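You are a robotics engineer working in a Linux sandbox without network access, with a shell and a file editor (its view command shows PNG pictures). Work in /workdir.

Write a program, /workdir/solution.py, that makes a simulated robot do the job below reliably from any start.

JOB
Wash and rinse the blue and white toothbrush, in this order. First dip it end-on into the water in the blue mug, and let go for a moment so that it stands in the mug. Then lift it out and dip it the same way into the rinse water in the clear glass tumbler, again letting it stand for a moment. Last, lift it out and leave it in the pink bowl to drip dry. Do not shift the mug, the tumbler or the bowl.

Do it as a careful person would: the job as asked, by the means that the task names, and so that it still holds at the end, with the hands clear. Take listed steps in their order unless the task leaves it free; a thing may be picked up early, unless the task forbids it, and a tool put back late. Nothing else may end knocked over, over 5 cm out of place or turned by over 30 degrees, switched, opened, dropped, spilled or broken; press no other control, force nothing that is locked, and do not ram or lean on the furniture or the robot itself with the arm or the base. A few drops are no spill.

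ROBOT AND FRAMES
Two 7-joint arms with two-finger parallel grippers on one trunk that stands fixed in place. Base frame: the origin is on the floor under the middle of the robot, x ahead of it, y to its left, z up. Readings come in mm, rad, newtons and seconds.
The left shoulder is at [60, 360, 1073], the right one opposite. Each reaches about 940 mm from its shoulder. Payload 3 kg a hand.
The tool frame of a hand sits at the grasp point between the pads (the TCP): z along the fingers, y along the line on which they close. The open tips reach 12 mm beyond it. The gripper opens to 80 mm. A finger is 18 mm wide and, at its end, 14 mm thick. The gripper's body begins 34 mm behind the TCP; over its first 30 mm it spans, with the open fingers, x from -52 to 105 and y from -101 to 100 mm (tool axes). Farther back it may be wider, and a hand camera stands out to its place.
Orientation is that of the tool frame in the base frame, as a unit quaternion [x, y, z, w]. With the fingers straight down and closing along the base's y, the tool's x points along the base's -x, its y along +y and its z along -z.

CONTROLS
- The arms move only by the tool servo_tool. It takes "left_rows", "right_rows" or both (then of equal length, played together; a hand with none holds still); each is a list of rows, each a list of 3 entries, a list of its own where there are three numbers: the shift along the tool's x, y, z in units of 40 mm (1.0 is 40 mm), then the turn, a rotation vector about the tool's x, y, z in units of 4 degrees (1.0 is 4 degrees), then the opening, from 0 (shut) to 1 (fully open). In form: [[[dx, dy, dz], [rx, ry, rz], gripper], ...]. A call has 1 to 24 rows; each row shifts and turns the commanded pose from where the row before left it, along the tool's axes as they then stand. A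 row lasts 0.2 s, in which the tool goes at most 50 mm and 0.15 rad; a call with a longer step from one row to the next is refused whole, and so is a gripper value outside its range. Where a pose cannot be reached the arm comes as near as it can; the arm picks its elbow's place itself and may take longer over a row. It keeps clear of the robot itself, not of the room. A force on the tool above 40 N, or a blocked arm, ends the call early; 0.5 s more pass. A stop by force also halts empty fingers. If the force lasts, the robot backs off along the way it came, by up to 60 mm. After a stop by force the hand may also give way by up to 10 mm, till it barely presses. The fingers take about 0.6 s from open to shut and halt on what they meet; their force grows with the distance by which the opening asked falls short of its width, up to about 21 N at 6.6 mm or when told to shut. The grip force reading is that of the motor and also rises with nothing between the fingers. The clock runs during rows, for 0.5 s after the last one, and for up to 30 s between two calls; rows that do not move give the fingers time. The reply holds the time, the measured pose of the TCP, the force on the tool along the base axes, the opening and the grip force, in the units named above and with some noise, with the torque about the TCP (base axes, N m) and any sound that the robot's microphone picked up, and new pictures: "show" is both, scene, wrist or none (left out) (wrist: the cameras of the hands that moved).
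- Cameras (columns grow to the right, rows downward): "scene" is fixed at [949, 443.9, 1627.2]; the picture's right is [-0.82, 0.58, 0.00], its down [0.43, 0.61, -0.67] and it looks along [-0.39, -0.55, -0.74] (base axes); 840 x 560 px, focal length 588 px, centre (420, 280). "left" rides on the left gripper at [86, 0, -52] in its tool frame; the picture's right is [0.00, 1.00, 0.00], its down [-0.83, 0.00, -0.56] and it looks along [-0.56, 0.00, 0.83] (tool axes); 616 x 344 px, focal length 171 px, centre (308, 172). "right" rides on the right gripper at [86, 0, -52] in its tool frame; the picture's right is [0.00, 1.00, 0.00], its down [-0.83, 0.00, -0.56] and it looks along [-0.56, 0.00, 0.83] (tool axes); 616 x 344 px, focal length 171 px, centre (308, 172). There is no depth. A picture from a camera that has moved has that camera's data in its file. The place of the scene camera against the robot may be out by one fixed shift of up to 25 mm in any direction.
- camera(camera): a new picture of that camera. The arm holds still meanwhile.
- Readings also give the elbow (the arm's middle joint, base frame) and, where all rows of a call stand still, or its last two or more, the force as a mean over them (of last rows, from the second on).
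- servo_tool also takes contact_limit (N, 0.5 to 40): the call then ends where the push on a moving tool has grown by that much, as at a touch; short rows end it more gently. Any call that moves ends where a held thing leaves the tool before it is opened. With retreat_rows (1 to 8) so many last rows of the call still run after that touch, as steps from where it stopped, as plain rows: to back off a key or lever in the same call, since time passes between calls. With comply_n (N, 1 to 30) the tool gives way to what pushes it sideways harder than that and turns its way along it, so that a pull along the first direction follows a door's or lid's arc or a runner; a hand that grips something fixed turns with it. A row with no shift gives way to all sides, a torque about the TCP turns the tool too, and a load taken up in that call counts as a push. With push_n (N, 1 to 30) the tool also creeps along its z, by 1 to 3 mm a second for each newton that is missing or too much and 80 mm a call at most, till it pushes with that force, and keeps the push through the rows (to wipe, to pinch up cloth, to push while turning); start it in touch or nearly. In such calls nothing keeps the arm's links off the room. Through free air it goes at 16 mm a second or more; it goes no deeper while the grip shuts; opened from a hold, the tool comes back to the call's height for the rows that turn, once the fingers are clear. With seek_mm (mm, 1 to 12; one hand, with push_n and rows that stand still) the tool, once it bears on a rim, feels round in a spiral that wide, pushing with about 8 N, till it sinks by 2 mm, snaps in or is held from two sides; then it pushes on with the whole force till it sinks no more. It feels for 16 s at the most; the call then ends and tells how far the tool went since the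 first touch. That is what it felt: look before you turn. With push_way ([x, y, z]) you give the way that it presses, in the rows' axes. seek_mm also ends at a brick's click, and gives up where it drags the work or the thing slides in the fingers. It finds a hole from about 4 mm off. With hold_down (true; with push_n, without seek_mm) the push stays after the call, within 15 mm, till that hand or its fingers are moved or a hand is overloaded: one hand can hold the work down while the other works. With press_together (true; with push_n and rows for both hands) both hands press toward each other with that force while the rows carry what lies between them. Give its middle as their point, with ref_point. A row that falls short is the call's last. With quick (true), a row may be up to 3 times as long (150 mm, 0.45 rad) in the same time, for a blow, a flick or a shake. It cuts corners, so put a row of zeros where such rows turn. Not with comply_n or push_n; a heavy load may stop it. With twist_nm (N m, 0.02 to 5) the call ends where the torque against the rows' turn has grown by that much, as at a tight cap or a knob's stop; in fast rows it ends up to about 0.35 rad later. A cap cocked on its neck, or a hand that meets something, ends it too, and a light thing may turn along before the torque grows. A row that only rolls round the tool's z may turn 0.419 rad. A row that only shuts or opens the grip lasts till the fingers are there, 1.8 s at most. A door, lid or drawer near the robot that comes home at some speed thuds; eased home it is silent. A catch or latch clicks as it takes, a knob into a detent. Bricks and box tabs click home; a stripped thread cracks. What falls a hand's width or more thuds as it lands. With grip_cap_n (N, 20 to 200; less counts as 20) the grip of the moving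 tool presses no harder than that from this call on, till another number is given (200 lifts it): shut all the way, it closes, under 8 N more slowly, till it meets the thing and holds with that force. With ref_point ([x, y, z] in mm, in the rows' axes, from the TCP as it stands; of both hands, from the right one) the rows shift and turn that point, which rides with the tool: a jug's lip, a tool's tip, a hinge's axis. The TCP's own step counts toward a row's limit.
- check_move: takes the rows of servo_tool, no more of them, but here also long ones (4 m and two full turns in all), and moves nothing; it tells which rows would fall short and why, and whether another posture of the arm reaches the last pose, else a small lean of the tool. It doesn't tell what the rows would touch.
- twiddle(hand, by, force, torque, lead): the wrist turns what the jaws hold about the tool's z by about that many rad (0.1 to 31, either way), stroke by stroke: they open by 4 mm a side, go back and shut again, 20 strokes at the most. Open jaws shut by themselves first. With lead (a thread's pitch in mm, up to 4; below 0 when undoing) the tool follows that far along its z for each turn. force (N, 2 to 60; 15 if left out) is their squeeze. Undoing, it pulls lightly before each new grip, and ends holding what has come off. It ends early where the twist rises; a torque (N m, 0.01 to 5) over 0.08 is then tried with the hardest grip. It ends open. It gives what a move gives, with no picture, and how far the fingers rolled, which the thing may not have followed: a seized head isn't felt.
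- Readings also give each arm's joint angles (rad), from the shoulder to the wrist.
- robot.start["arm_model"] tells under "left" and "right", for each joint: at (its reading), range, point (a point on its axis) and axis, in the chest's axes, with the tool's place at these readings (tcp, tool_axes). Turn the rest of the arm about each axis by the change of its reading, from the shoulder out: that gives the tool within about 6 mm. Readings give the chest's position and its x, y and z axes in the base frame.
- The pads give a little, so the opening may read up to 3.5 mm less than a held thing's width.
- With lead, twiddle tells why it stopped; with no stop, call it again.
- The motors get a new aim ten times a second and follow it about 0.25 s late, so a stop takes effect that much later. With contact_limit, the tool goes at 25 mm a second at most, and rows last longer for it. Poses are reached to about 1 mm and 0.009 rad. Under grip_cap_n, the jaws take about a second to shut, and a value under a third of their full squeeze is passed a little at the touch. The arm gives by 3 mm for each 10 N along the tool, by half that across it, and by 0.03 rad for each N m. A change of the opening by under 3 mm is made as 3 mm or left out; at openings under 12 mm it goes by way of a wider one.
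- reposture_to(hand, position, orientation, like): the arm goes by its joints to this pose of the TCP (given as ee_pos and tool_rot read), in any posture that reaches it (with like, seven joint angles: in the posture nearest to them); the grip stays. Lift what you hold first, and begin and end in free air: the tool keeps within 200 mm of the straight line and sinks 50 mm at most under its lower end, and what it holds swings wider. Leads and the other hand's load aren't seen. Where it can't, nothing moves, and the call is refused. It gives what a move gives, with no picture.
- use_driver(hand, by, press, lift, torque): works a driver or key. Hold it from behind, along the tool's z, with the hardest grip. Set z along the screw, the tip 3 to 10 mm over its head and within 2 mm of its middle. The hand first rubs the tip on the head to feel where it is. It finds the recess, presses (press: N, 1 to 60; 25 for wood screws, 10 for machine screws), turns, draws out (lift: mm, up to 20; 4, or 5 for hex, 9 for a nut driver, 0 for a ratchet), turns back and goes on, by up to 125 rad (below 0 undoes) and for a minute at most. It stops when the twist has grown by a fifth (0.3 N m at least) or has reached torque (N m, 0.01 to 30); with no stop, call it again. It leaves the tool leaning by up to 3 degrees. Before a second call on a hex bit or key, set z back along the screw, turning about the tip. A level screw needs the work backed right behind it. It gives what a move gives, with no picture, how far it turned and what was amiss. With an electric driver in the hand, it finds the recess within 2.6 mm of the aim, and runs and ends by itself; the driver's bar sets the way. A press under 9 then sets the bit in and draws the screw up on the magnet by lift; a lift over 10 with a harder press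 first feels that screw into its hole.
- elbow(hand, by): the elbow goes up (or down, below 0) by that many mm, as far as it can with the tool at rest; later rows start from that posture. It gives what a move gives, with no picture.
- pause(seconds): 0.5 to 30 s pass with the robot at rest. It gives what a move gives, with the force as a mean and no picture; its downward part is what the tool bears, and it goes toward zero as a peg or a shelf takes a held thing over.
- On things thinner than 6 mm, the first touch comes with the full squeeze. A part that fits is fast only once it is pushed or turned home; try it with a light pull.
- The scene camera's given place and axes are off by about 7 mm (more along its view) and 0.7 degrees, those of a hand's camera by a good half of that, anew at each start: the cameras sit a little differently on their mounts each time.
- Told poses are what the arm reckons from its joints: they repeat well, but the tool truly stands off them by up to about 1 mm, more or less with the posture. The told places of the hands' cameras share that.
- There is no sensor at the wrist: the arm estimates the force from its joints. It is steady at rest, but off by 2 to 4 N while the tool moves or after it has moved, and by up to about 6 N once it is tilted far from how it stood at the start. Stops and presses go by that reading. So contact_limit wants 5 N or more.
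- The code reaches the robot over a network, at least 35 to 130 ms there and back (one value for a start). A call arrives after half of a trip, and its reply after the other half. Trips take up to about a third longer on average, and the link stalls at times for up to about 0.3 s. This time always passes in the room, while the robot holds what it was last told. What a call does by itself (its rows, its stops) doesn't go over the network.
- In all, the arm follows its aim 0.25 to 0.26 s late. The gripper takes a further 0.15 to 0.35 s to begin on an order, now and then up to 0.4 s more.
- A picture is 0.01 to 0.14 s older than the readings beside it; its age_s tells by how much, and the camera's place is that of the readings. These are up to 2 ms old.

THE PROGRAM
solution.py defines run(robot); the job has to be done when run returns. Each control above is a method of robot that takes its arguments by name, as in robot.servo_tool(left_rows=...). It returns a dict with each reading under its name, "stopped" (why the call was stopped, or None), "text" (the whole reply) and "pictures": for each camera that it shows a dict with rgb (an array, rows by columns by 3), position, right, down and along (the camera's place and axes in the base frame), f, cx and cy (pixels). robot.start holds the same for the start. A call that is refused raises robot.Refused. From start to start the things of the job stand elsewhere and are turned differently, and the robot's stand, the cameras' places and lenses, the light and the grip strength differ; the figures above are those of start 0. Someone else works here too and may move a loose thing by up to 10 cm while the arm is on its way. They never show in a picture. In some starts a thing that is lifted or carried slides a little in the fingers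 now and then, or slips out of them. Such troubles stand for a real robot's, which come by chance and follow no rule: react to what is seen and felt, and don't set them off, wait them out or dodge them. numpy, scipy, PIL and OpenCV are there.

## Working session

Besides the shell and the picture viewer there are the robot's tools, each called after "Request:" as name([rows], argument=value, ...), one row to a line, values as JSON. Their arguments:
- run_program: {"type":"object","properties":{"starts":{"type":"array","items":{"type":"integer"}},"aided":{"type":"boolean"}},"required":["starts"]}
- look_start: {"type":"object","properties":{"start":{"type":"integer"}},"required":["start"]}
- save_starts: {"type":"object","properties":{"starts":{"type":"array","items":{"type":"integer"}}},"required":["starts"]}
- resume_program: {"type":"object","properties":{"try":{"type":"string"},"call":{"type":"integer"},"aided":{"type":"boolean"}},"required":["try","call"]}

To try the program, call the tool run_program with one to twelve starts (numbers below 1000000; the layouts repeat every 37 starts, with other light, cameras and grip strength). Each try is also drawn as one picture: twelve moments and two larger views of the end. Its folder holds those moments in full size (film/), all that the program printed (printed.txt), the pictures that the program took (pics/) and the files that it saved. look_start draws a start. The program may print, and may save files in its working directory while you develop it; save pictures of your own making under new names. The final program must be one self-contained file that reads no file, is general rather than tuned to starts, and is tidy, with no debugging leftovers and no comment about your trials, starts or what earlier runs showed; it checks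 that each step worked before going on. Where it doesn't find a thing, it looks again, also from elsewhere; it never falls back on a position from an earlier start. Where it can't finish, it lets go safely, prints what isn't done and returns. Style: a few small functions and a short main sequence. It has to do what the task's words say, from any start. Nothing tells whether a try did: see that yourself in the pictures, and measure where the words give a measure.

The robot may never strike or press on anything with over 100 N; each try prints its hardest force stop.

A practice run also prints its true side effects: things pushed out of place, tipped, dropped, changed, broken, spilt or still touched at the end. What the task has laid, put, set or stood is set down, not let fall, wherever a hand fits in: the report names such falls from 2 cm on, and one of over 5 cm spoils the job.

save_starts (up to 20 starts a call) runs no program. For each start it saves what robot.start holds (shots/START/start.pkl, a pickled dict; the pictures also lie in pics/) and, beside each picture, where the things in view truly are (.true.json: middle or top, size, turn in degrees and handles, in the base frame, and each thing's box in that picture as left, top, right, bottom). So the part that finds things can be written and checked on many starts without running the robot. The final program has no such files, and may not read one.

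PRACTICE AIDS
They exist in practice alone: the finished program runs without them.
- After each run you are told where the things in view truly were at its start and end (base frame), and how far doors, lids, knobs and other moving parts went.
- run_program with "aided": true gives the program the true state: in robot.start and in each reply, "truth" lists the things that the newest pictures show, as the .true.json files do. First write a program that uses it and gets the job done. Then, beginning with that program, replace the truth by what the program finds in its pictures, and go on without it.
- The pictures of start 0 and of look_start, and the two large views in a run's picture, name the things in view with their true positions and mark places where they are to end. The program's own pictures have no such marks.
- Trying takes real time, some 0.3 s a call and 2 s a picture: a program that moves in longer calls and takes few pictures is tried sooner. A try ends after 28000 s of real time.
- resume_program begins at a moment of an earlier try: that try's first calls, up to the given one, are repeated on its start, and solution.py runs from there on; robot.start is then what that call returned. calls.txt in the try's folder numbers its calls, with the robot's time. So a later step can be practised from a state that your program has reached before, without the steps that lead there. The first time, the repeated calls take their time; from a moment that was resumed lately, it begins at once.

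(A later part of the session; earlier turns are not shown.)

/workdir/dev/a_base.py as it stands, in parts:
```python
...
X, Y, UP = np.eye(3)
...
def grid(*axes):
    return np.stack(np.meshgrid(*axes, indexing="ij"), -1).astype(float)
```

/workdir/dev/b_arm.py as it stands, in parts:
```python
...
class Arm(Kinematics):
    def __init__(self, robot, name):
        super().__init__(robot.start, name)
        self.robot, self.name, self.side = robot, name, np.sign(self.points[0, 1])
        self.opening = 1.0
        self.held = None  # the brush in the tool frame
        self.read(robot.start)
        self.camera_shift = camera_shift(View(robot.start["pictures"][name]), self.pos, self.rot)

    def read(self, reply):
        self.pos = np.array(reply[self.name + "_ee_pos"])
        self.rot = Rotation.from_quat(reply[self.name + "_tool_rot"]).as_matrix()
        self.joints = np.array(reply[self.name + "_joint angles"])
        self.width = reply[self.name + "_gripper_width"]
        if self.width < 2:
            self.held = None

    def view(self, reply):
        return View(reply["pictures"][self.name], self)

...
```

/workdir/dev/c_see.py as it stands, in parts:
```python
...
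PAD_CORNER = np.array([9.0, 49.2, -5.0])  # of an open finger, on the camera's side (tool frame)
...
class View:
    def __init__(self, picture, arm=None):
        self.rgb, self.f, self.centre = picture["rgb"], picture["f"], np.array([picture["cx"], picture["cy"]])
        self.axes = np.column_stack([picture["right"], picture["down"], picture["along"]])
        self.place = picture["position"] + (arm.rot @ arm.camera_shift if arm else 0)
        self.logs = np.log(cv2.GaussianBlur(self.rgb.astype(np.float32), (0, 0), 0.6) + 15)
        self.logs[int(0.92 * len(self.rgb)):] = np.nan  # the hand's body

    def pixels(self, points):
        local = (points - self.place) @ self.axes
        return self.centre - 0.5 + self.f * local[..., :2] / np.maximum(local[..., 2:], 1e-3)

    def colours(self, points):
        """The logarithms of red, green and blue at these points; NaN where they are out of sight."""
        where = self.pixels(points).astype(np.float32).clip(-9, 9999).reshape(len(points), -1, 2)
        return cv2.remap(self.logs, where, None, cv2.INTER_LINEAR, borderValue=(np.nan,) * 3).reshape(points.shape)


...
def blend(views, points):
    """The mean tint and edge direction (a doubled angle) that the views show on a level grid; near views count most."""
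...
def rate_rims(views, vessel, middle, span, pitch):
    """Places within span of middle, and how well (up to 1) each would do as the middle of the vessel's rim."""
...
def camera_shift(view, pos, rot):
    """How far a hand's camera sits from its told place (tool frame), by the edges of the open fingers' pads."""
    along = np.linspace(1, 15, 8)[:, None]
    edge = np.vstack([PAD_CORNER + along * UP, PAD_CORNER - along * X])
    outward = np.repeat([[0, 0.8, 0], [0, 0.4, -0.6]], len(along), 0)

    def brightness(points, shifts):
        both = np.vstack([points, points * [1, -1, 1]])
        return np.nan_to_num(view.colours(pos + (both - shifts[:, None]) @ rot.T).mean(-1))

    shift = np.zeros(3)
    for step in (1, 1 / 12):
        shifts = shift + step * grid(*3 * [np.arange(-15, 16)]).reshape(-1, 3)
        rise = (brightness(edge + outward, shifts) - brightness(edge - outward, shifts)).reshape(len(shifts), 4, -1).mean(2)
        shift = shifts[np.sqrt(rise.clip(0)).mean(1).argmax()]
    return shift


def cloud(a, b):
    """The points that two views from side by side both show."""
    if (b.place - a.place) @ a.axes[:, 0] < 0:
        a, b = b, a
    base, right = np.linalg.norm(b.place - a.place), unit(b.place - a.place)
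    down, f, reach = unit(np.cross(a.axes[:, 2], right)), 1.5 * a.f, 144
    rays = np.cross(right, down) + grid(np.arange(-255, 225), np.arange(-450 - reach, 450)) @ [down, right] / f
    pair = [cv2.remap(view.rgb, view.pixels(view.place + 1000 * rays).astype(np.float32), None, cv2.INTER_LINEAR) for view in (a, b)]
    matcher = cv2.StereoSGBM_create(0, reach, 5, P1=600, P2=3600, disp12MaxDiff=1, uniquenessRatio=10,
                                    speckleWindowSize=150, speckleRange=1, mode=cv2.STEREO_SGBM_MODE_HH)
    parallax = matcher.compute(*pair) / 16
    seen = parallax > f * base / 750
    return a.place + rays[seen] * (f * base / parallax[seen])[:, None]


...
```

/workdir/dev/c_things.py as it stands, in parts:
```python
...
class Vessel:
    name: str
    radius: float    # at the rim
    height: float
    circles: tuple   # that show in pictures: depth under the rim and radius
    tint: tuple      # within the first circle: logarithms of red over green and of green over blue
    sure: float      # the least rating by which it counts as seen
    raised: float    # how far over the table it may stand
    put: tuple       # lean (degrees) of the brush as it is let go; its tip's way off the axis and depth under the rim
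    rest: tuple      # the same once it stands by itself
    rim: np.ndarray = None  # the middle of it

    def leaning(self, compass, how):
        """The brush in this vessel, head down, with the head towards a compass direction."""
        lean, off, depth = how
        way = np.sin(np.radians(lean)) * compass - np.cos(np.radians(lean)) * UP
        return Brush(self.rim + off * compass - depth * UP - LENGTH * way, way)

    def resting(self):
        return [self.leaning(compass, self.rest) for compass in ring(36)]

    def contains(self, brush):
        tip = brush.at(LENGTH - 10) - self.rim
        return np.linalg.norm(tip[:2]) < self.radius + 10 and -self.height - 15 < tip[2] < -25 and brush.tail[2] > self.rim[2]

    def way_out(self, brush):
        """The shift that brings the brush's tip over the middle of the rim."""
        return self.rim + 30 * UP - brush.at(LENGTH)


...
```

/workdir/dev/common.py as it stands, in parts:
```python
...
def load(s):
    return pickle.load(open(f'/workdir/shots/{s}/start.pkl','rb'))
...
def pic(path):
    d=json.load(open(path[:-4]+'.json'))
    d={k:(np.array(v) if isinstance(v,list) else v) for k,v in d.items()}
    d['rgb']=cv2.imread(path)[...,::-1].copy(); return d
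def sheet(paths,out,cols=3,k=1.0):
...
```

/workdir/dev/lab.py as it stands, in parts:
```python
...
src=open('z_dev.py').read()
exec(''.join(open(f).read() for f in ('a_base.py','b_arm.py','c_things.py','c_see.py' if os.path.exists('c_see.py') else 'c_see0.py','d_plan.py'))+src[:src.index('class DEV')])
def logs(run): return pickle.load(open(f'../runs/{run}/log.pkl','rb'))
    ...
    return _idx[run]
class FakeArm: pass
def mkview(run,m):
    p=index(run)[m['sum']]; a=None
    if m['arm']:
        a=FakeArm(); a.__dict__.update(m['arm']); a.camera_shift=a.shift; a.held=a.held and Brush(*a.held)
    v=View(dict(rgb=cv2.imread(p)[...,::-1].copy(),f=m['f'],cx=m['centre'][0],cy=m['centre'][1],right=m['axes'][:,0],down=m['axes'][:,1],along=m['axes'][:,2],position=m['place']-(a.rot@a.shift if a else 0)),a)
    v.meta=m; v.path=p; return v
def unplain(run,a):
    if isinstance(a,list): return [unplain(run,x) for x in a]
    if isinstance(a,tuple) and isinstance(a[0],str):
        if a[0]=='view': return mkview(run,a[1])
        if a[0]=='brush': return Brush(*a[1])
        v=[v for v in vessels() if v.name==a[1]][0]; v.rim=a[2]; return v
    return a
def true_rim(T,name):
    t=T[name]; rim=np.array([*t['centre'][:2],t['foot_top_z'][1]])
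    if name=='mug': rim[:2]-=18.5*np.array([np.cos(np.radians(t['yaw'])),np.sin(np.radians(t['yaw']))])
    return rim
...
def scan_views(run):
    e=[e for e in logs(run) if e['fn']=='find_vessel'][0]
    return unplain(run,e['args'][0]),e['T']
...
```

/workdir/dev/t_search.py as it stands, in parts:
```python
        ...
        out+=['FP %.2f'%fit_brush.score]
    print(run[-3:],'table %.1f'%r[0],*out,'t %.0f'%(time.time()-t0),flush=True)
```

View /workdir/runs/011_start120/film.png

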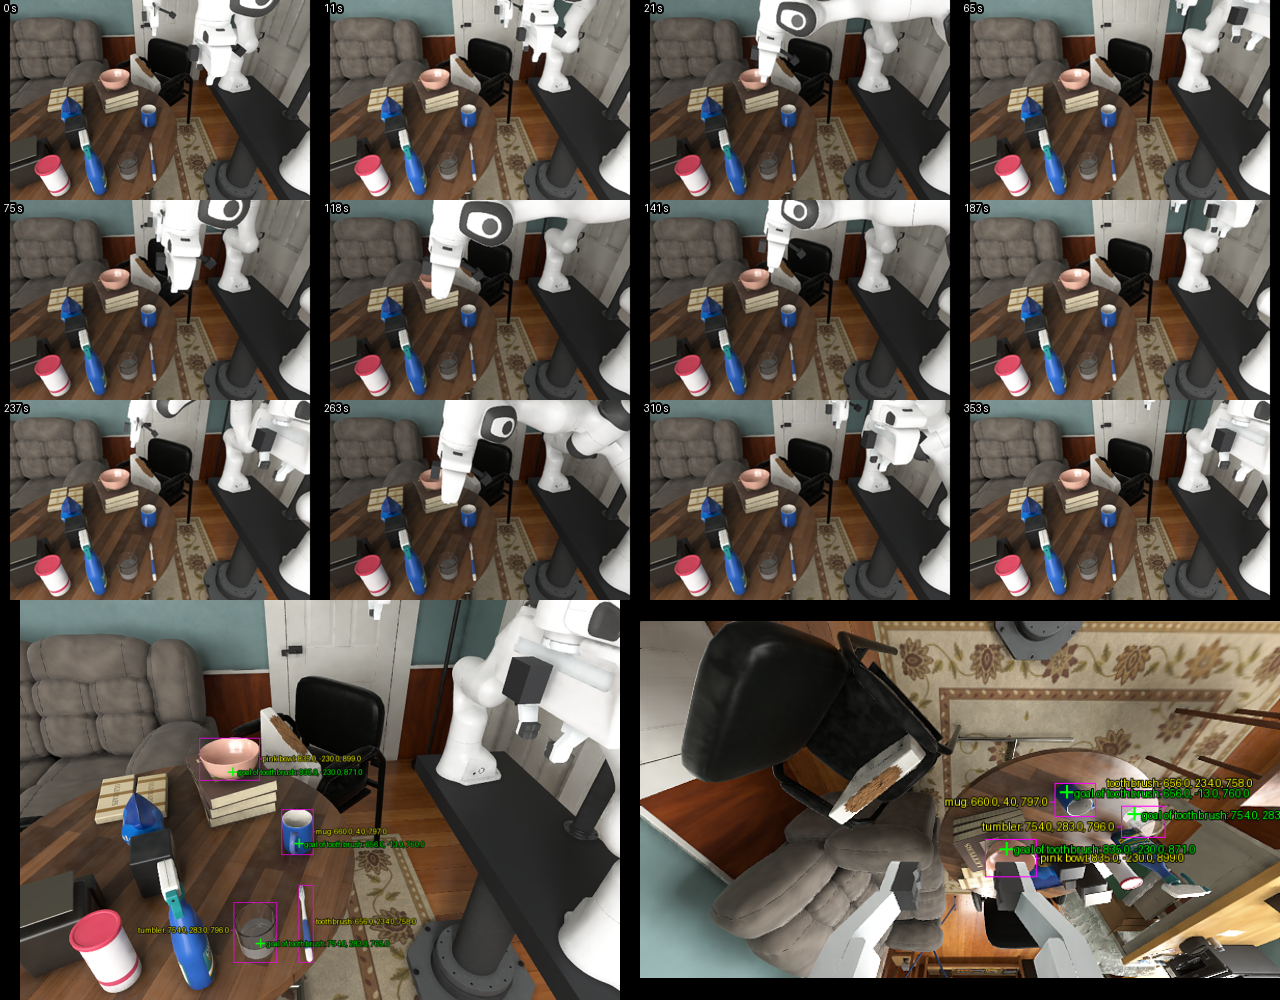

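```bash
cd /workdir/dev; cat > t_find.py <<'E'
from lab import *
import warnings; warnings.simplefilter('ignore')
for run in sys.argv[1:]:
    for e in logs(run):
        if e['fn']!='find_vessel': continue
        views,v,others,table=[unplain(run,a) for a in e['args']]
        if v.name!='tumbler': continue
        tr=true_rim(e['T'],v.name)
        pts,sc=rate_rims(views,v,np.array([700,0,table+v.height]),450,v.radius/20)
        for o in others: sc[np.linalg.norm((pts-o.rim)[:,:2],axis=1)<68]=0
        d=np.linalg.norm((pts-tr)[:,:2],axis=1)
        p2,s2=rate_rims(views,v,np.r_[tr[:2],table+v.height],20,v.radius/35)
        out=[]
        for depth,radius in v.circles:
            import dataclasses
            w=dataclasses.replace(v,circles=((depth,radius),),tint=(0,0))
            tint,_=blend(views,(tr-depth*UP)+grid(np.arange(-20,21,2),np.arange(-20,21,2),[0])[:,:,0])
            out.append(tint.mean((0,1)).round(2))
        print(run,e['n'],'table %.1f'%table,'true %.2f fine %.2f other %.2f'%(sc[d<6].max(),s2.max(),sc[d>30].max()),pts[np.where(d>30,sc,0).argmax()].round()[:2],'tint',out[0],flush=True)
        if run!='011_start120': break
E
OMP_NUM_THREADS=1 python t_find.py $(ls ../runs | grep -E '^011') > /tmp/a.txt & OMP_NUM_THREADS=1 python t_find.py $(ls ../runs | grep -E '^(010|008)') > /tmp/b.txt; wait; cat /tmp/a.txt /tmp/b.txt
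```

```text
011_start113 12 table 751.2 true 0.45 fine 0.41 other 0.15 [1004.  357.] tint [0.06 0.01]
011_start114 12 table 747.6 true 0.40 fine 0.35 other 0.15 [934.  25.] tint [-0.  0.]
011_start116 12 table 748.0 true 0.39 fine 0.35 other 0.12 [1010.  310.] tint [0.06 0.07]
011_start118 12 table 750.2 true 0.39 fine 0.36 other 0.12 [870. 363.] tint [0.06 0.09]
011_start119 12 table 748.9 true 0.44 fine 0.40 other 0.14 [866. 330.] tint [0.06 0.05]
011_start120 12 table 750.0 true 0.08 fine 0.07 other 0.16 [872. 335.] tint [0.37 0.24]
011_start120 26 table 750.5 true 0.08 fine 0.07 other 0.16 [885. 308.] tint [0.37 0.23]
011_start120 40 table 750.3 true 0.08 fine 0.07 other 0.15 [887. 308.] tint [0.37 0.23]
011_start120 54 table 750.2 true 0.08 fine 0.07 other 0.15 [872. 335.] tint [0.37 0.24]
011_start120 68 table 750.0 true 0.09 fine 0.07 other 0.16 [874. 335.] tint [0.36 0.23]
011_start120 82 table 749.8 true 0.09 fine 0.07 other 0.16 [885. 306.] tint [0.36 0.23]
011_start121 12 table 751.6 true 0.41 fine 0.36 other 0.16 [868. 328.] tint [0.08 0.07]
011_start122 12 table 750.4 true 0.36 fine 0.32 other 0.18 [866. 326.] tint [0.11 0.05]
011_start123 12 table 751.5 true 0.39 fine 0.35 other 0.18 [1010.  359.] tint [0.08 0.08]
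011_start132 12 table 747.3 true 0.36 fine 0.32 other 0.14 [1082.  176.] tint [-0.02  0.01]
008_start111 12 table 749.0 true 0.41 fine 0.37 other 0.16 [1012.  361.] tint [0.05 0.07]
008_start112 12 table 749.9 true 0.35 fine 0.30 other 0.15 [872. 367.] tint [-0.01  0.02]
008_start115 12 table 750.0 true 0.43 fine 0.39 other 0.12 [ 751. -193.] tint [0.09 0.09]
008_start118 12 table 749.9 true 0.39 fine 0.35 other 0.11 [870. 363.] tint [0.06 0.09]
008_start121 12 table 754.1 true 0.41 fine 0.35 other 0.16 [864. 322.] tint [0.08 0.07]
008_start132 12 table 746.9 true 0.35 fine 0.32 other 0.14 [1082.  177.] tint [-0.02  0.01]
008_start137 12 table 748.9 true 0.43 fine 0.37 other 0.15 [1078.  351.] tint [0.01 0.03]
008_start142 12 table 749.7 true 0.43 fine 0.39 other 0.15 [1010.  365.] tint [0.06 0.08]
010_start111 12 table 749.3 true 0.41 fine 0.37 other 0.16 [1012.  361.] tint [0.05 0.07]
010_start112 12 table 749.9 true 0.35 fine 0.30 other 0.14 [872. 367.] tint [-0.01  0.02]
010_start117 12 table 749.5 true 0.41 fine 0.36 other 0.15 [872. 365.] tint [0.01 0.03]
010_start118 12 table 751.2 true 0.39 fine 0.35 other 0.11 [649. 308.] tint [0.06 0.09]
010_start121 12 table 752.5 true 0.42 fine 0.36 other 0.16 [864. 322.] tint [0.08 0.07]
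010_start125 12 table 750.7 true 0.43 fine 0.37 other 0.14 [ 751. -197.] tint [0.04 0.05]
010_start132 12 table 746.5 true 0.36 fine 0.33 other 0.14 [946.  20.] tint [-0.02  0.01]
010_start135 12 table 750.7 true 0.44 fine 0.41 other 0.12 [868. 372.] tint [0.07 0.07]
010_start137 12 table 749.1 true 0.42 fine 0.37 other 0.14 [1078.  355.] tint [0.01 0.03]
010_start142 12 table 749.3 true 0.43 fine 0.39 other 0.15 [1012.  365.] tint [0.06 0.08]
```

```bash
cd /workdir/dev; cat > /tmp/v.py <<'E'
import sys; sys.path.insert(0,'.')
from lab import *
ims=[]
for run in ['011_start120','011_start122']:
    V,T=scan_views(run)
    tr=true_rim(T,'tumbler')
    order=np.argsort([np.linalg.norm(v.place-tr) for v in V])
    for i in order[[0,2,4]]:
        v=V[i]; im=v.rgb.copy(); p=v.pixels(tr); cv2.circle(im,tuple(int(x) for x in p.clip(-999,999)),1,(0,255,0),-1)
        ims.append(im)
common.sheet(ims,'z.jpg',3)
E
python /tmp/v.py
```

```text
(no output)
```

View /workdir/dev/z.jpg

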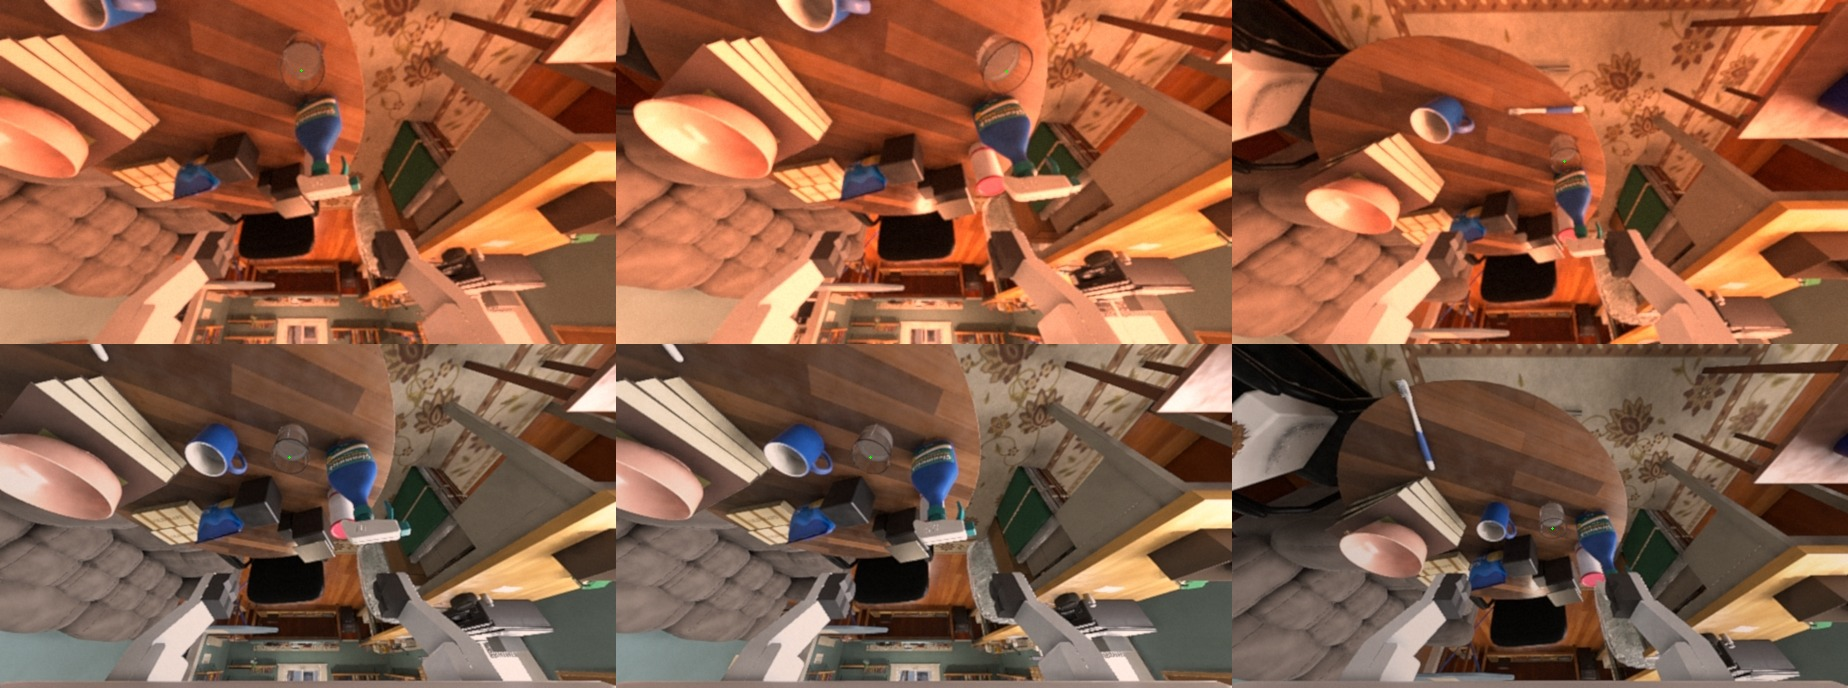

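Request:
save_starts(starts=[300,301,302,303,304,305,306,307,308,309,310,311,312,313,314,315,316,317,318,319])

```text
shots/300: start.pkl, pics/000_scene.true.json, pics/000_right.true.json, pics/000_left.true.json
shots/301: start.pkl, pics/000_scene.true.json, pics/000_right.true.json, pics/000_left.true.json
shots/302: start.pkl, pics/000_scene.true.json, pics/000_right.true.json, pics/000_left.true.json
shots/303: start.pkl, pics/000_scene.true.json, pics/000_right.true.json, pics/000_left.true.json
shots/304: start.pkl, pics/000_scene.true.json, pics/000_right.true.json, pics/000_left.true.json
shots/305: start.pkl, pics/000_scene.true.json, pics/000_right.true.json, pics/000_left.true.json
shots/306: start.pkl, pics/000_scene.true.json, pics/000_right.true.json, pics/000_left.true.json
shots/307: start.pkl, pics/000_scene.true.json, pics/000_right.true.json, pics/000_left.true.json
shots/308: start.pkl, pics/000_scene.true.json, pics/000_right.true.json, pics/000_left.true.json
shots/309: start.pkl, pics/000_scene.true.json, pics/000_right.true.json, pics/000_left.true.json
shots/310: start.pkl, pics/000_scene.true.json, pics/000_right.true.json, pics/000_left.true.json
shots/311: start.pkl, pics/000_scene.true.json, pics/000_right.true.json, pics/000_left.true.json
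shots/312: start.pkl, pics/000_scene.true.json, pics/000_right.true.json, pics/000_left.true.json
shots/313: start.pkl, pics/000_scene.true.json, pics/000_right.true.json, pics/000_left.true.json
shots/314: start.pkl, pics/000_scene.true.json, pics/000_right.true.json, pics/000_left.true.json
shots/315: start.pkl, pics/000_scene.true.json, pics/000_right.true.json, pics/000_left.true.json
shots/316: start.pkl, pics/000_scene.true.json, pics/000_right.true.json, pics/000_left.true.json
shots/317: start.pkl, pics/000_scene.true.json, pics/000_right.true.json, pics/000_left.true.json
shots/318: start.pkl, pics/000_scene.true.json, pics/000_right.true.json, pics/000_left.true.json
shots/319: start.pkl, pics/000_scene.true.json, pics/000_right.true.json, pics/000_left.true.json
```

Request:
save_starts(starts=[320,321,322,323,324,325,326,327,328,329,330,331,332,333,334,335,336,337,338,339])

```text
shots/320: start.pkl, pics/000_scene.true.json, pics/000_right.true.json, pics/000_left.true.json
shots/321: start.pkl, pics/000_scene.true.json, pics/000_right.true.json, pics/000_left.true.json
shots/322: start.pkl, pics/000_scene.true.json, pics/000_right.true.json, pics/000_left.true.json
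shots/323: start.pkl, pics/000_scene.true.json, pics/000_right.true.json, pics/000_left.true.json
shots/324: start.pkl, pics/000_scene.true.json, pics/000_right.true.json, pics/000_left.true.json
shots/325: start.pkl, pics/000_scene.true.json, pics/000_right.true.json, pics/000_left.true.json
shots/326: start.pkl, pics/000_scene.true.json, pics/000_right.true.json, pics/000_left.true.json
shots/327: start.pkl, pics/000_scene.true.json, pics/000_right.true.json, pics/000_left.true.json
shots/328: start.pkl, pics/000_scene.true.json, pics/000_right.true.json, pics/000_left.true.json
shots/329: start.pkl, pics/000_scene.true.json, pics/000_right.true.json, pics/000_left.true.json
shots/330: start.pkl, pics/000_scene.true.json, pics/000_right.true.json, pics/000_left.true.json
shots/331: start.pkl, pics/000_scene.true.json, pics/000_right.true.json, pics/000_left.true.json
shots/332: start.pkl, pics/000_scene.true.json, pics/000_right.true.json, pics/000_left.true.json
shots/333: start.pkl, pics/000_scene.true.json, pics/000_right.true.json, pics/000_left.true.json
shots/334: start.pkl, pics/000_scene.true.json, pics/000_right.true.json, pics/000_left.true.json
shots/335: start.pkl, pics/000_scene.true.json, pics/000_right.true.json, pics/000_left.true.json
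shots/336: start.pkl, pics/000_scene.true.json, pics/000_right.true.json, pics/000_left.true.json
shots/337: start.pkl, pics/000_scene.true.json, pics/000_right.true.json, pics/000_left.true.json
shots/338: start.pkl, pics/000_scene.true.json, pics/000_right.true.json, pics/000_left.true.json
shots/339: start.pkl, pics/000_scene.true.json, pics/000_right.true.json, pics/000_left.true.json
```

Request:
save_starts(starts=[340,341,342,343,344,345,346,347,348,349,350,351,352,353,354,355,356,357,358,359])

```text
shots/340: start.pkl, pics/000_scene.true.json, pics/000_right.true.json, pics/000_left.true.json
shots/341: start.pkl, pics/000_scene.true.json, pics/000_right.true.json, pics/000_left.true.json
shots/342: start.pkl, pics/000_scene.true.json, pics/000_right.true.json, pics/000_left.true.json
shots/343: start.pkl, pics/000_scene.true.json, pics/000_right.true.json, pics/000_left.true.json
shots/344: start.pkl, pics/000_scene.true.json, pics/000_right.true.json, pics/000_left.true.json
shots/345: start.pkl, pics/000_scene.true.json, pics/000_right.true.json, pics/000_left.true.json
shots/346: start.pkl, pics/000_scene.true.json, pics/000_right.true.json, pics/000_left.true.json
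shots/347: start.pkl, pics/000_scene.true.json, pics/000_right.true.json, pics/000_left.true.json
shots/348: start.pkl, pics/000_scene.true.json, pics/000_right.true.json, pics/000_left.true.json
shots/349: start.pkl, pics/000_scene.true.json, pics/000_right.true.json, pics/000_left.true.json
shots/350: start.pkl, pics/000_scene.true.json, pics/000_right.true.json, pics/000_left.true.json
shots/351: start.pkl, pics/000_scene.true.json, pics/000_right.true.json, pics/000_left.true.json
shots/352: start.pkl, pics/000_scene.true.json, pics/000_right.true.json, pics/000_left.true.json
shots/353: start.pkl, pics/000_scene.true.json, pics/000_right.true.json, pics/000_left.true.json
shots/354: start.pkl, pics/000_scene.true.json, pics/000_right.true.json, pics/000_left.true.json
shots/355: start.pkl, pics/000_scene.true.json, pics/000_right.true.json, pics/000_left.true.json
shots/356: start.pkl, pics/000_scene.true.json, pics/000_right.true.json, pics/000_left.true.json
shots/357: start.pkl, pics/000_scene.true.json, pics/000_right.true.json, pics/000_left.true.json
shots/358: start.pkl, pics/000_scene.true.json, pics/000_right.true.json, pics/000_left.true.json
shots/359: start.pkl, pics/000_scene.true.json, pics/000_right.true.json, pics/000_left.true.json
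```

Request:
save_starts(starts=[360,361,362,363,364,365,366,367,368,369,370,371,372,373,374,375,376,377,378,120])

```text
shots/360: start.pkl, pics/000_scene.true.json, pics/000_right.true.json, pics/000_left.true.json
shots/361: start.pkl, pics/000_scene.true.json, pics/000_right.true.json, pics/000_left.true.json
shots/362: start.pkl, pics/000_scene.true.json, pics/000_right.true.json, pics/000_left.true.json
shots/363: start.pkl, pics/000_scene.true.json, pics/000_right.true.json, pics/000_left.true.json
shots/364: start.pkl, pics/000_scene.true.json, pics/000_right.true.json, pics/000_left.true.json
shots/365: start.pkl, pics/000_scene.true.json, pics/000_right.true.json, pics/000_left.true.json
shots/366: start.pkl, pics/000_scene.true.json, pics/000_right.true.json, pics/000_left.true.json
shots/367: start.pkl, pics/000_scene.true.json, pics/000_right.true.json, pics/000_left.true.json
shots/368: start.pkl, pics/000_scene.true.json, pics/000_right.true.json, pics/000_left.true.json
shots/369: start.pkl, pics/000_scene.true.json, pics/000_right.true.json, pics/000_left.true.json
shots/370: start.pkl, pics/000_scene.true.json, pics/000_right.true.json, pics/000_left.true.json
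shots/371: start.pkl, pics/000_scene.true.json, pics/000_right.true.json, pics/000_left.true.json
shots/372: start.pkl, pics/000_scene.true.json, pics/000_right.true.json, pics/000_left.true.json
shots/373: start.pkl, pics/000_scene.true.json, pics/000_right.true.json, pics/000_left.true.json
shots/374: start.pkl, pics/000_scene.true.json, pics/000_right.true.json, pics/000_left.true.json
shots/375: start.pkl, pics/000_scene.true.json, pics/000_right.true.json, pics/000_left.true.json
shots/376: start.pkl, pics/000_scene.true.json, pics/000_right.true.json, pics/000_left.true.json
shots/377: start.pkl, pics/000_scene.true.json, pics/000_right.true.json, pics/000_left.true.json
shots/378: start.pkl, pics/000_scene.true.json, pics/000_right.true.json, pics/000_left.true.json
shots/120: start.pkl, pics/000_scene.true.json, pics/000_right.true.json, pics/000_left.true.json
```

```bash
cd /workdir; ls shots | wc -l; cat dev/common.py; ls shots/300 shots/300/pics
```

```text
120
import pickle, json, numpy as np, cv2
def load(s):
    return pickle.load(open(f'/workdir/shots/{s}/start.pkl','rb'))
def truth(s):
    T={}
    for c in ('left','right','scene'):
        for t in json.load(open(f'/workdir/shots/{s}/pics/000_{c}.true.json'))['things']:
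            T[t['name']]=t
    return T
def pic(path):
    d=json.load(open(path[:-4]+'.json'))
    d={k:(np.array(v) if isinstance(v,list) else v) for k,v in d.items()}
    d['rgb']=cv2.imread(path)[...,::-1].copy(); return d
def sheet(paths,out,cols=3,k=1.0):
    ims=[]
    for p in paths:
        im=(cv2.imread(p) if isinstance(p,str) else np.ascontiguousarray(p[...,::-1]))
        if k!=1: im=cv2.resize(im,None,fx=k,fy=k,interpolation=cv2.INTER_CUBIC if k>1 else cv2.INTER_AREA)
        if isinstance(p,str): cv2.putText(im,p.split('/')[-1][:-4],(5,18),0,0.6,(0,255,255),2)
        ims.append(im)
    H=max(i.shape[0] for i in ims); W=max(i.shape[1] for i in ims)
    ims=[np.pad(i,((0,H-i.shape[0]),(0,W-i.shape[1]),(0,0))) for i in ims]
    while len(ims)%cols: ims.append(np.zeros_like(ims[0]))
    cv2.imwrite(out,np.vstack([np.hstack(ims[i:i+cols]) for i in range(0,len(ims),cols)]),[cv2.IMWRITE_JPEG_QUALITY,92])
import glob
def survey_pics(s,run='005'):
    out={}
    for h in('left','right'):
        out[h]=[pic(f) for f in sorted(glob.glob(f'/workdir/runs/{run}_start{s}/pics/*_{h}.png'))[1:10]]
    return out
def world(s):
    """true boxes: name -> (x,y,yaw,size,foot,top)"""
    T=truth(s%37); b=T['pink bowl']['centre']; out={}
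    A={'book1':(850,-262,114,270,200,861),'book2':(850,-266,111,270,200,824),'book3':(850,-270,108,270,200,787),'tin':(995,75,105,100,90,865),'spray':(870,315,-70,111,58,1020),
       'bag':(1050,-45,112,140,104,895),'wipes':(1015,315,110,80,80,896),'scale':(1143,236,112,112,125,888),'meter':(1150,145,110,50,80,825)}
    for n,(x,y,yaw,a,c,top) in A.items():
        if b[0]>900: x,y,yaw=700-y,x-700,yaw+90
        else: y+=b[1]+230
        out[n]=(x,y,yaw,a,c,top)
    m=T['mug']; y=np.radians(m['yaw']); u=np.array([np.cos(y),np.sin(y)]); c=np.array(m['centre'][:2])-18.5*u
    out['mug']=(*c,None,79,79,845); out['handle']=(*(c+58*u),m['yaw'],38,14,835)
    out['tumbler']=(*T['tumbler']['centre'][:2],None,80,80,842); out['bowl']=(*b[:2],None,170,170,937)
    t=T['toothbrush']; out['brush']=(*t['centre'][:2],t['yaw'],190,15,760)
    return out
shots/300:
pics
start.pkl

shots/300/pics:
000_left.json
000_left.png
000_left.true.json
000_right.json
000_right.png
000_right.true.json
000_scene.json
000_scene.png
000_scene.true.json
```

```bash
cd /workdir/dev; cat > t_cast.py <<'E'
from lab import *
rows=[]
for d in sorted(os.listdir('../shots'),key=int):
    S=common.load(d)
    for h in ('left','right'):
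        p=S['pictures'][h]; rgb=p['rgb'].astype(float)
        body=np.median(rgb[-4:,100:-100].reshape(-1,3),0); mean=np.exp(np.log(rgb+15).mean((0,1)))-15
        g=rgb.mean(-1); noise=np.median(abs(g-cv2.GaussianBlur(g,(0,0),1.0))[-4:,100:-100])
        sharp=abs(cv2.Laplacian(cv2.GaussianBlur(g,(0,0),0.8),-1)).mean()/abs(cv2.Laplacian(cv2.GaussianBlur(g,(0,0),3),-1)).mean()
        rows.append((int(d),h,body,mean,(rgb>=254).mean(),noise,sharp,np.percentile(rgb,1),p['rgb']))
L=np.array([np.log(r[2]+15) for r in rows]); M=np.array([np.log(r[3]+15) for r in rows])
q=[0,2,10,50,90,98,100]
for n,x in (('body R-G',L[:,0]-L[:,1]),('body G-B',L[:,1]-L[:,2]),('body G',L[:,1]),('mean R-G',M[:,0]-M[:,1]),('mean G-B',M[:,1]-M[:,2]),('mean G',M[:,1]),('clip',[r[4] for r in rows]),('noise',[r[5] for r in rows]),('sharp',[r[6] for r in rows]),('black',[r[7] for r in rows])):
    print(n,np.percentile(x,q).round(2))
pick=[]
for x in (M[:,0]-M[:,1],M[:,1]-M[:,2],M[:,1],np.array([r[5] for r in rows]),np.array([r[6] for r in rows])):
    o=np.argsort(x); pick+=[i for i in (o[-1],o[0],o[-2],o[1]) if i not in pick][:3]
ims=[]
for i in pick[:15]:
    im=rows[i][8].copy(); cv2.putText(im,f'{rows[i][0]} {rows[i][1]}',(5,22),0,.8,(0,255,0),2); ims.append(im)
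common.sheet(ims,'z.jpg',4,0.75)
E
python t_cast.py
```

```text
body R-G [-0.14 -0.06 -0.02  0.01  0.07  0.19  0.51]
body G-B [-0.07 -0.03 -0.02  0.02  0.08  0.17  0.33]
body G [4.57 4.73 4.98 5.24 5.49 5.6  5.6 ]
mean R-G [0.02 0.06 0.08 0.12 0.15 0.17 0.54]
mean G-B [0.06 0.09 0.11 0.14 0.18 0.2  0.39]
mean G [4.24 4.31 4.42 4.56 4.67 4.73 4.79]
clip [0.   0.   0.   0.01 0.03 0.05 0.08]
noise [ 0.26  0.29  0.35  0.71  3.13  9.6  18.85]
sharp [3.78 4.05 4.4  5.69 6.73 7.37 7.61]
black [ 0.  0.  2.  4.  6.  8. 10.]
```

View /workdir/dev/z.jpg

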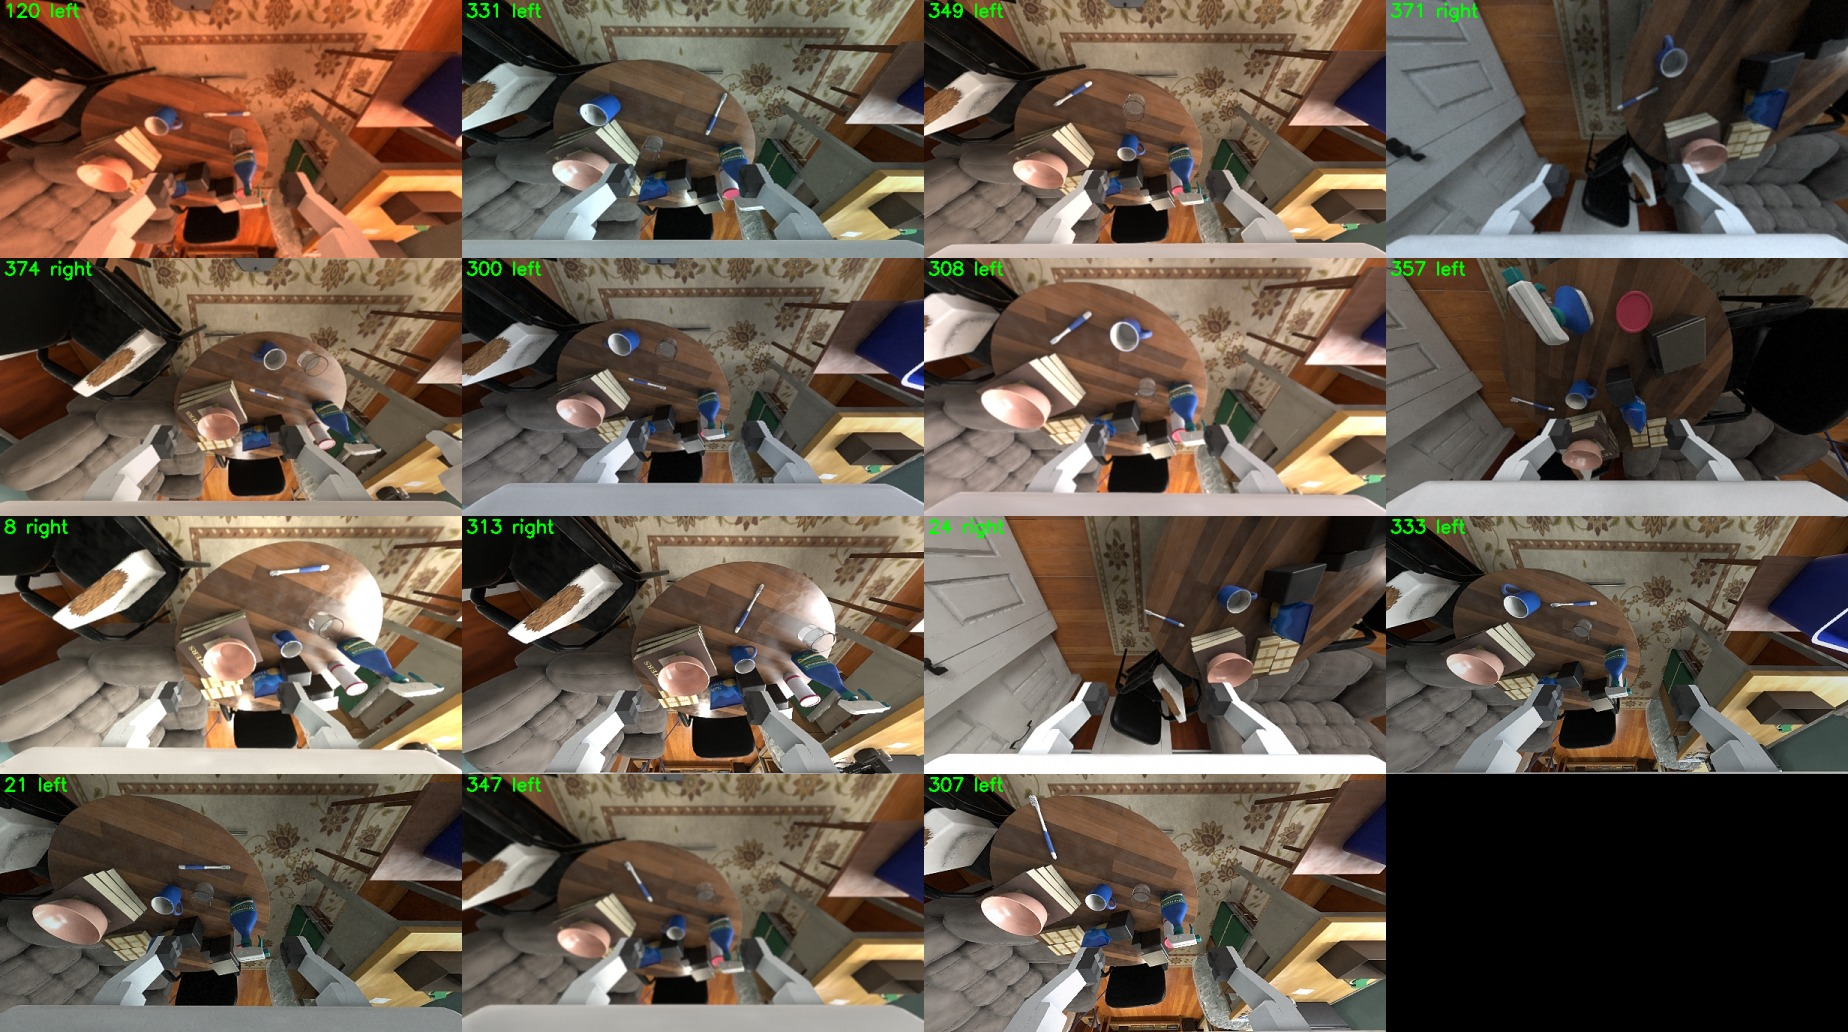

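```bash
cd /workdir/dev; cat > t_wb.py <<'E'
from lab import *
P=grid([9],np.arange(47,58,2),np.arange(-26,-14,2)).reshape(-1,3); P=np.vstack([P,P*[1,-1,1]])
rows=[];ims=[]
for d in sorted(os.listdir('../shots'),key=int):
    S=common.load(d)
    for h in ('left','right'):
        v=View(S['pictures'][h]); pos=np.array(S[h+'_ee_pos']); rot=Rotation.from_quat(S[h+'_tool_rot']).as_matrix()
        sh=camera_shift(v,pos,rot)
        pts=pos+(P-sh)@rot.T
        c=v.colours(pts); t=np.nanmedian(-np.diff(c),0); m=-np.diff(np.nanmean(v.logs,(0,1)))
        rows.append((*t,*m,np.nanmedian(c[:,1]),*sh))
        if (int(d),h) in ((120,'left'),(300,'left'),(8,'right'),(24,'right'),(331,'left'),(371,'right')):
            im=cv2.resize(v.rgb,None,fx=2,fy=2)
            for p in v.pixels(pts)*2: cv2.circle(im,tuple(int(x) for x in p),1,(0,255,0),-1)
            ims.append(im[380:,250:1000]); print(d,h,np.round(rows[-1],2))
R=np.array(rows); np.set_printoptions(suppress=True)
print(np.percentile(R,[0,2,10,50,90,98,100],axis=0).round(2)); print((R[:,:2]-R[:,2:4]).mean(0),(R[:,:2]-R[:,2:4]).std(0))
common.sheet(ims,'z.jpg',2)
E
OMP_NUM_THREADS=1 python t_wb.py
```

```text
8 right [-0.    0.04  0.13  0.18  5.49  3.42 -0.08 -5.58]
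24 right [-0.02 -0.    0.13  0.13  5.38  0.75 -1.67 -2.  ]
120 left [0.41 0.25 0.54 0.39 5.17 0.25 2.92 4.5 ]
300 left [-0.05 -0.05  0.09  0.08  5.19  2.92 -2.83 -8.42]
331 left [-0.12 -0.03  0.03  0.13  5.17 -7.17  5.25 -1.08]
371 right [-0.1  -0.07  0.05  0.07  5.11 -1.83 -0.33 -3.33]
[[ -0.12  -0.07   0.02   0.07   4.98 -13.67  -7.92 -11.5 ]
 [ -0.08  -0.04   0.06   0.09   5.07  -7.92  -6.25  -8.47]
 [ -0.05  -0.03   0.09   0.11   5.15  -4.51  -3.18  -5.33]
 [ -0.02   0.     0.12   0.15   5.28   0.33  -0.17  -0.08]
 [  0.01   0.04   0.15   0.19   5.4    4.69   3.01   6.34]
 [  0.02   0.05   0.17   0.2    5.48   7.45   5.45   9.58]
 [  0.41   0.25   0.54   0.39   5.59   8.67   6.33  13.75]]
[-0.14379767 -0.1464584 ] [0.00814476 0.01109337]
```

View /workdir/dev/z.jpg

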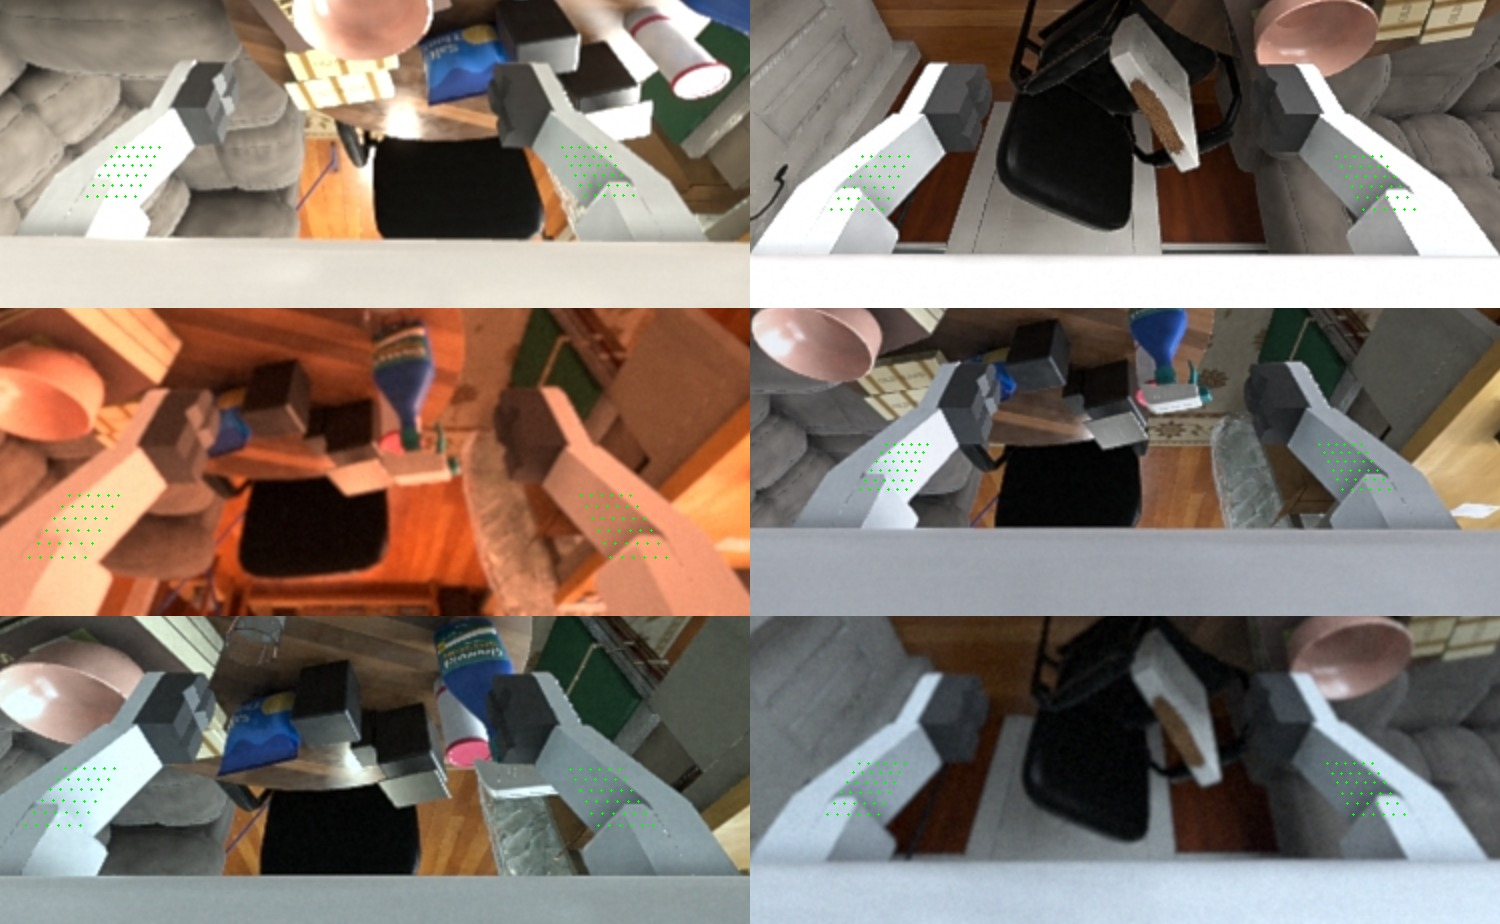

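```bash
cd /workdir/dev; python - <<'E'
s=open('c_see.py').read()
s=s.replace('''        self.rgb, self.f, self.centre = picture["rgb"], picture["f"], np.array([picture["cx"], picture["cy"]])
''','''        self.f, self.centre = picture["f"], np.array([picture["cx"], picture["cy"]])
        self.rgb = np.minimum(picture["rgb"] / arm.cast, 255 / arm.cast.max()).round().astype(np.uint8) if arm else picture["rgb"]
''')
s=s.replace("for step in (1, 1 / 12):","for step in (1.25, 0.1):")
s=s.replace('''def cloud(a, b):''','''def colour_cast(view, pos, rot):
    """The gains of a hand's camera in red, green and blue, by the open grey fingers."""
    fingers = grid([9], [-56, -52, -48, 48, 52, 56], np.arange(-26, -14)).reshape(-1, 3)
    tones = np.exp(view.colours(pos + fingers @ rot.T)) - 14
    return np.nanmedian(tones / tones[:, 1:2], 0)


def cloud(a, b):''')
open('c_see.py','w').write(s)
s=open('b_arm.py').read()
s=s.replace('''        self.camera_shift = camera_shift(View(robot.start["pictures"][name]), self.pos, self.rot)
''','''        view = View(robot.start["pictures"][name])
        self.camera_shift = camera_shift(view, self.pos, self.rot)
        self.cast = colour_cast(view, self.pos - self.rot @ self.camera_shift, self.rot)
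''')
open('b_arm.py','w').write(s)
s=open('lab.py').read()
s=s.replace("a.camera_shift=a.shift;","a.camera_shift=a.shift; a.cast=cast(run,a.name,a.shift);")
s=s.replace("class FakeArm: pass","""class FakeArm: pass
_cast={}
def cast(run,h,shift):
    if (run,h) not in _cast:
        v=View(common.pic(f'../runs/{run}/pics/000_{h}.png'))
        loc=np.array([[0,1,0],[-.829,0,-.559],[-.559,0,.829]]).T; rot=v.axes@np.linalg.inv(loc)
        _cast[run,h]=colour_cast(v,v.place-rot@([86,0,-52]+shift),rot)
    return _cast[run,h]""")
open('lab.py','w').write(s)
E
cat > t_wb2.py <<'E'
from lab import *
rows=[]
for d in sorted(os.listdir('../shots'),key=int):
    S=common.load(d)
    for h in ('left','right'):
        v=View(S['pictures'][h]); pos=np.array(S[h+'_ee_pos']); rot=Rotation.from_quat(S[h+'_tool_rot']).as_matrix()
        sh=camera_shift(v,pos,rot); rows.append((d,h,sh,colour_cast(v,pos-rot@sh,rot),v,pos,rot))
rows.sort(key=lambda r:-np.linalg.norm(r[2])); ims=[]
print(np.percentile([r[3] for r in rows],[0,2,50,98,100],axis=0).round(2))
for d,h,sh,c,v,pos,rot in rows[:8]:
    print(d,h,sh.round(1),c.round(2))
    al=np.linspace(0,15,8)[:,None]; e=np.vstack([PAD_CORNER+al*UP,PAD_CORNER-al*X]); e=np.vstack([e,e*[1,-1,1]])
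    im=cv2.resize(v.rgb,None,fx=2,fy=2)
    for p in (v.pixels(pos+(e-sh)@rot.T)+.5)*2: cv2.circle(im,tuple(int(x) for x in p),1,(0,255,0),-1)
    ims.append(im[380:620,300:930])
common.sheet(ims,'z.jpg',2)
E
OMP_NUM_THREADS=1 python t_wb2.py & OMP_NUM_THREADS=1 python t_find.py 011_start120 011_start122 011_start132 011_start123; wait
```

```text
011_start120 12 table 750.0 true 0.39 fine 0.34 other 0.14 [868. 328.] tint [0.08 0.07]
011_start120 26 table 750.5 true 0.41 fine 0.35 other 0.14 [ 751. -193.] tint [0.08 0.07]
011_start120 40 table 750.3 true 0.40 fine 0.34 other 0.14 [870. 332.] tint [0.08 0.07]
011_start120 54 table 750.2 true 0.40 fine 0.34 other 0.15 [870. 333.] tint [0.08 0.07]
011_start120 68 table 750.0 true 0.40 fine 0.34 other 0.13 [870. 333.] tint [0.08 0.07]
011_start120 82 table 749.8 true 0.39 fine 0.33 other 0.14 [870. 333.] tint [0.08 0.07]
011_start122 12 table 750.4 true 0.38 fine 0.34 other 0.16 [866. 326.] tint [0.07 0.04]
011_start132 12 table 747.3 true 0.37 fine 0.33 other 0.13 [946.  20.] tint [0.05 0.03]
011_start123 12 table 751.5 true 0.39 fine 0.36 other 0.17 [1010.  359.] tint [0.08 0.07]
[[0.87 1.   0.76]
 [0.92 1.   0.95]
 [0.98 1.   1.  ]
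 [1.03 1.   1.05]
 [1.53 1.   1.08]]
343 right [-12.   -0.5  13. ] [0.96 1.   1.01]
351 right [-14.9  -2.3   8.8] [1. 1. 1.]
347 right [-13.8  -7.9   3.6] [0.98 1.   0.98]
351 left [-6.4 -1.  13.8] [0.9  1.   1.03]
355 left [-11.8  -0.4   8.8] [0.97 1.   1.02]
28 right [-8.2 -0.8  9.6] [0.95 1.   0.99]
340 right [ 0.6 -6.4 10. ] [0.97 1.   0.99]
18 right [  2.2   1.9 -11.6] [0.97 1.   0.97]
```

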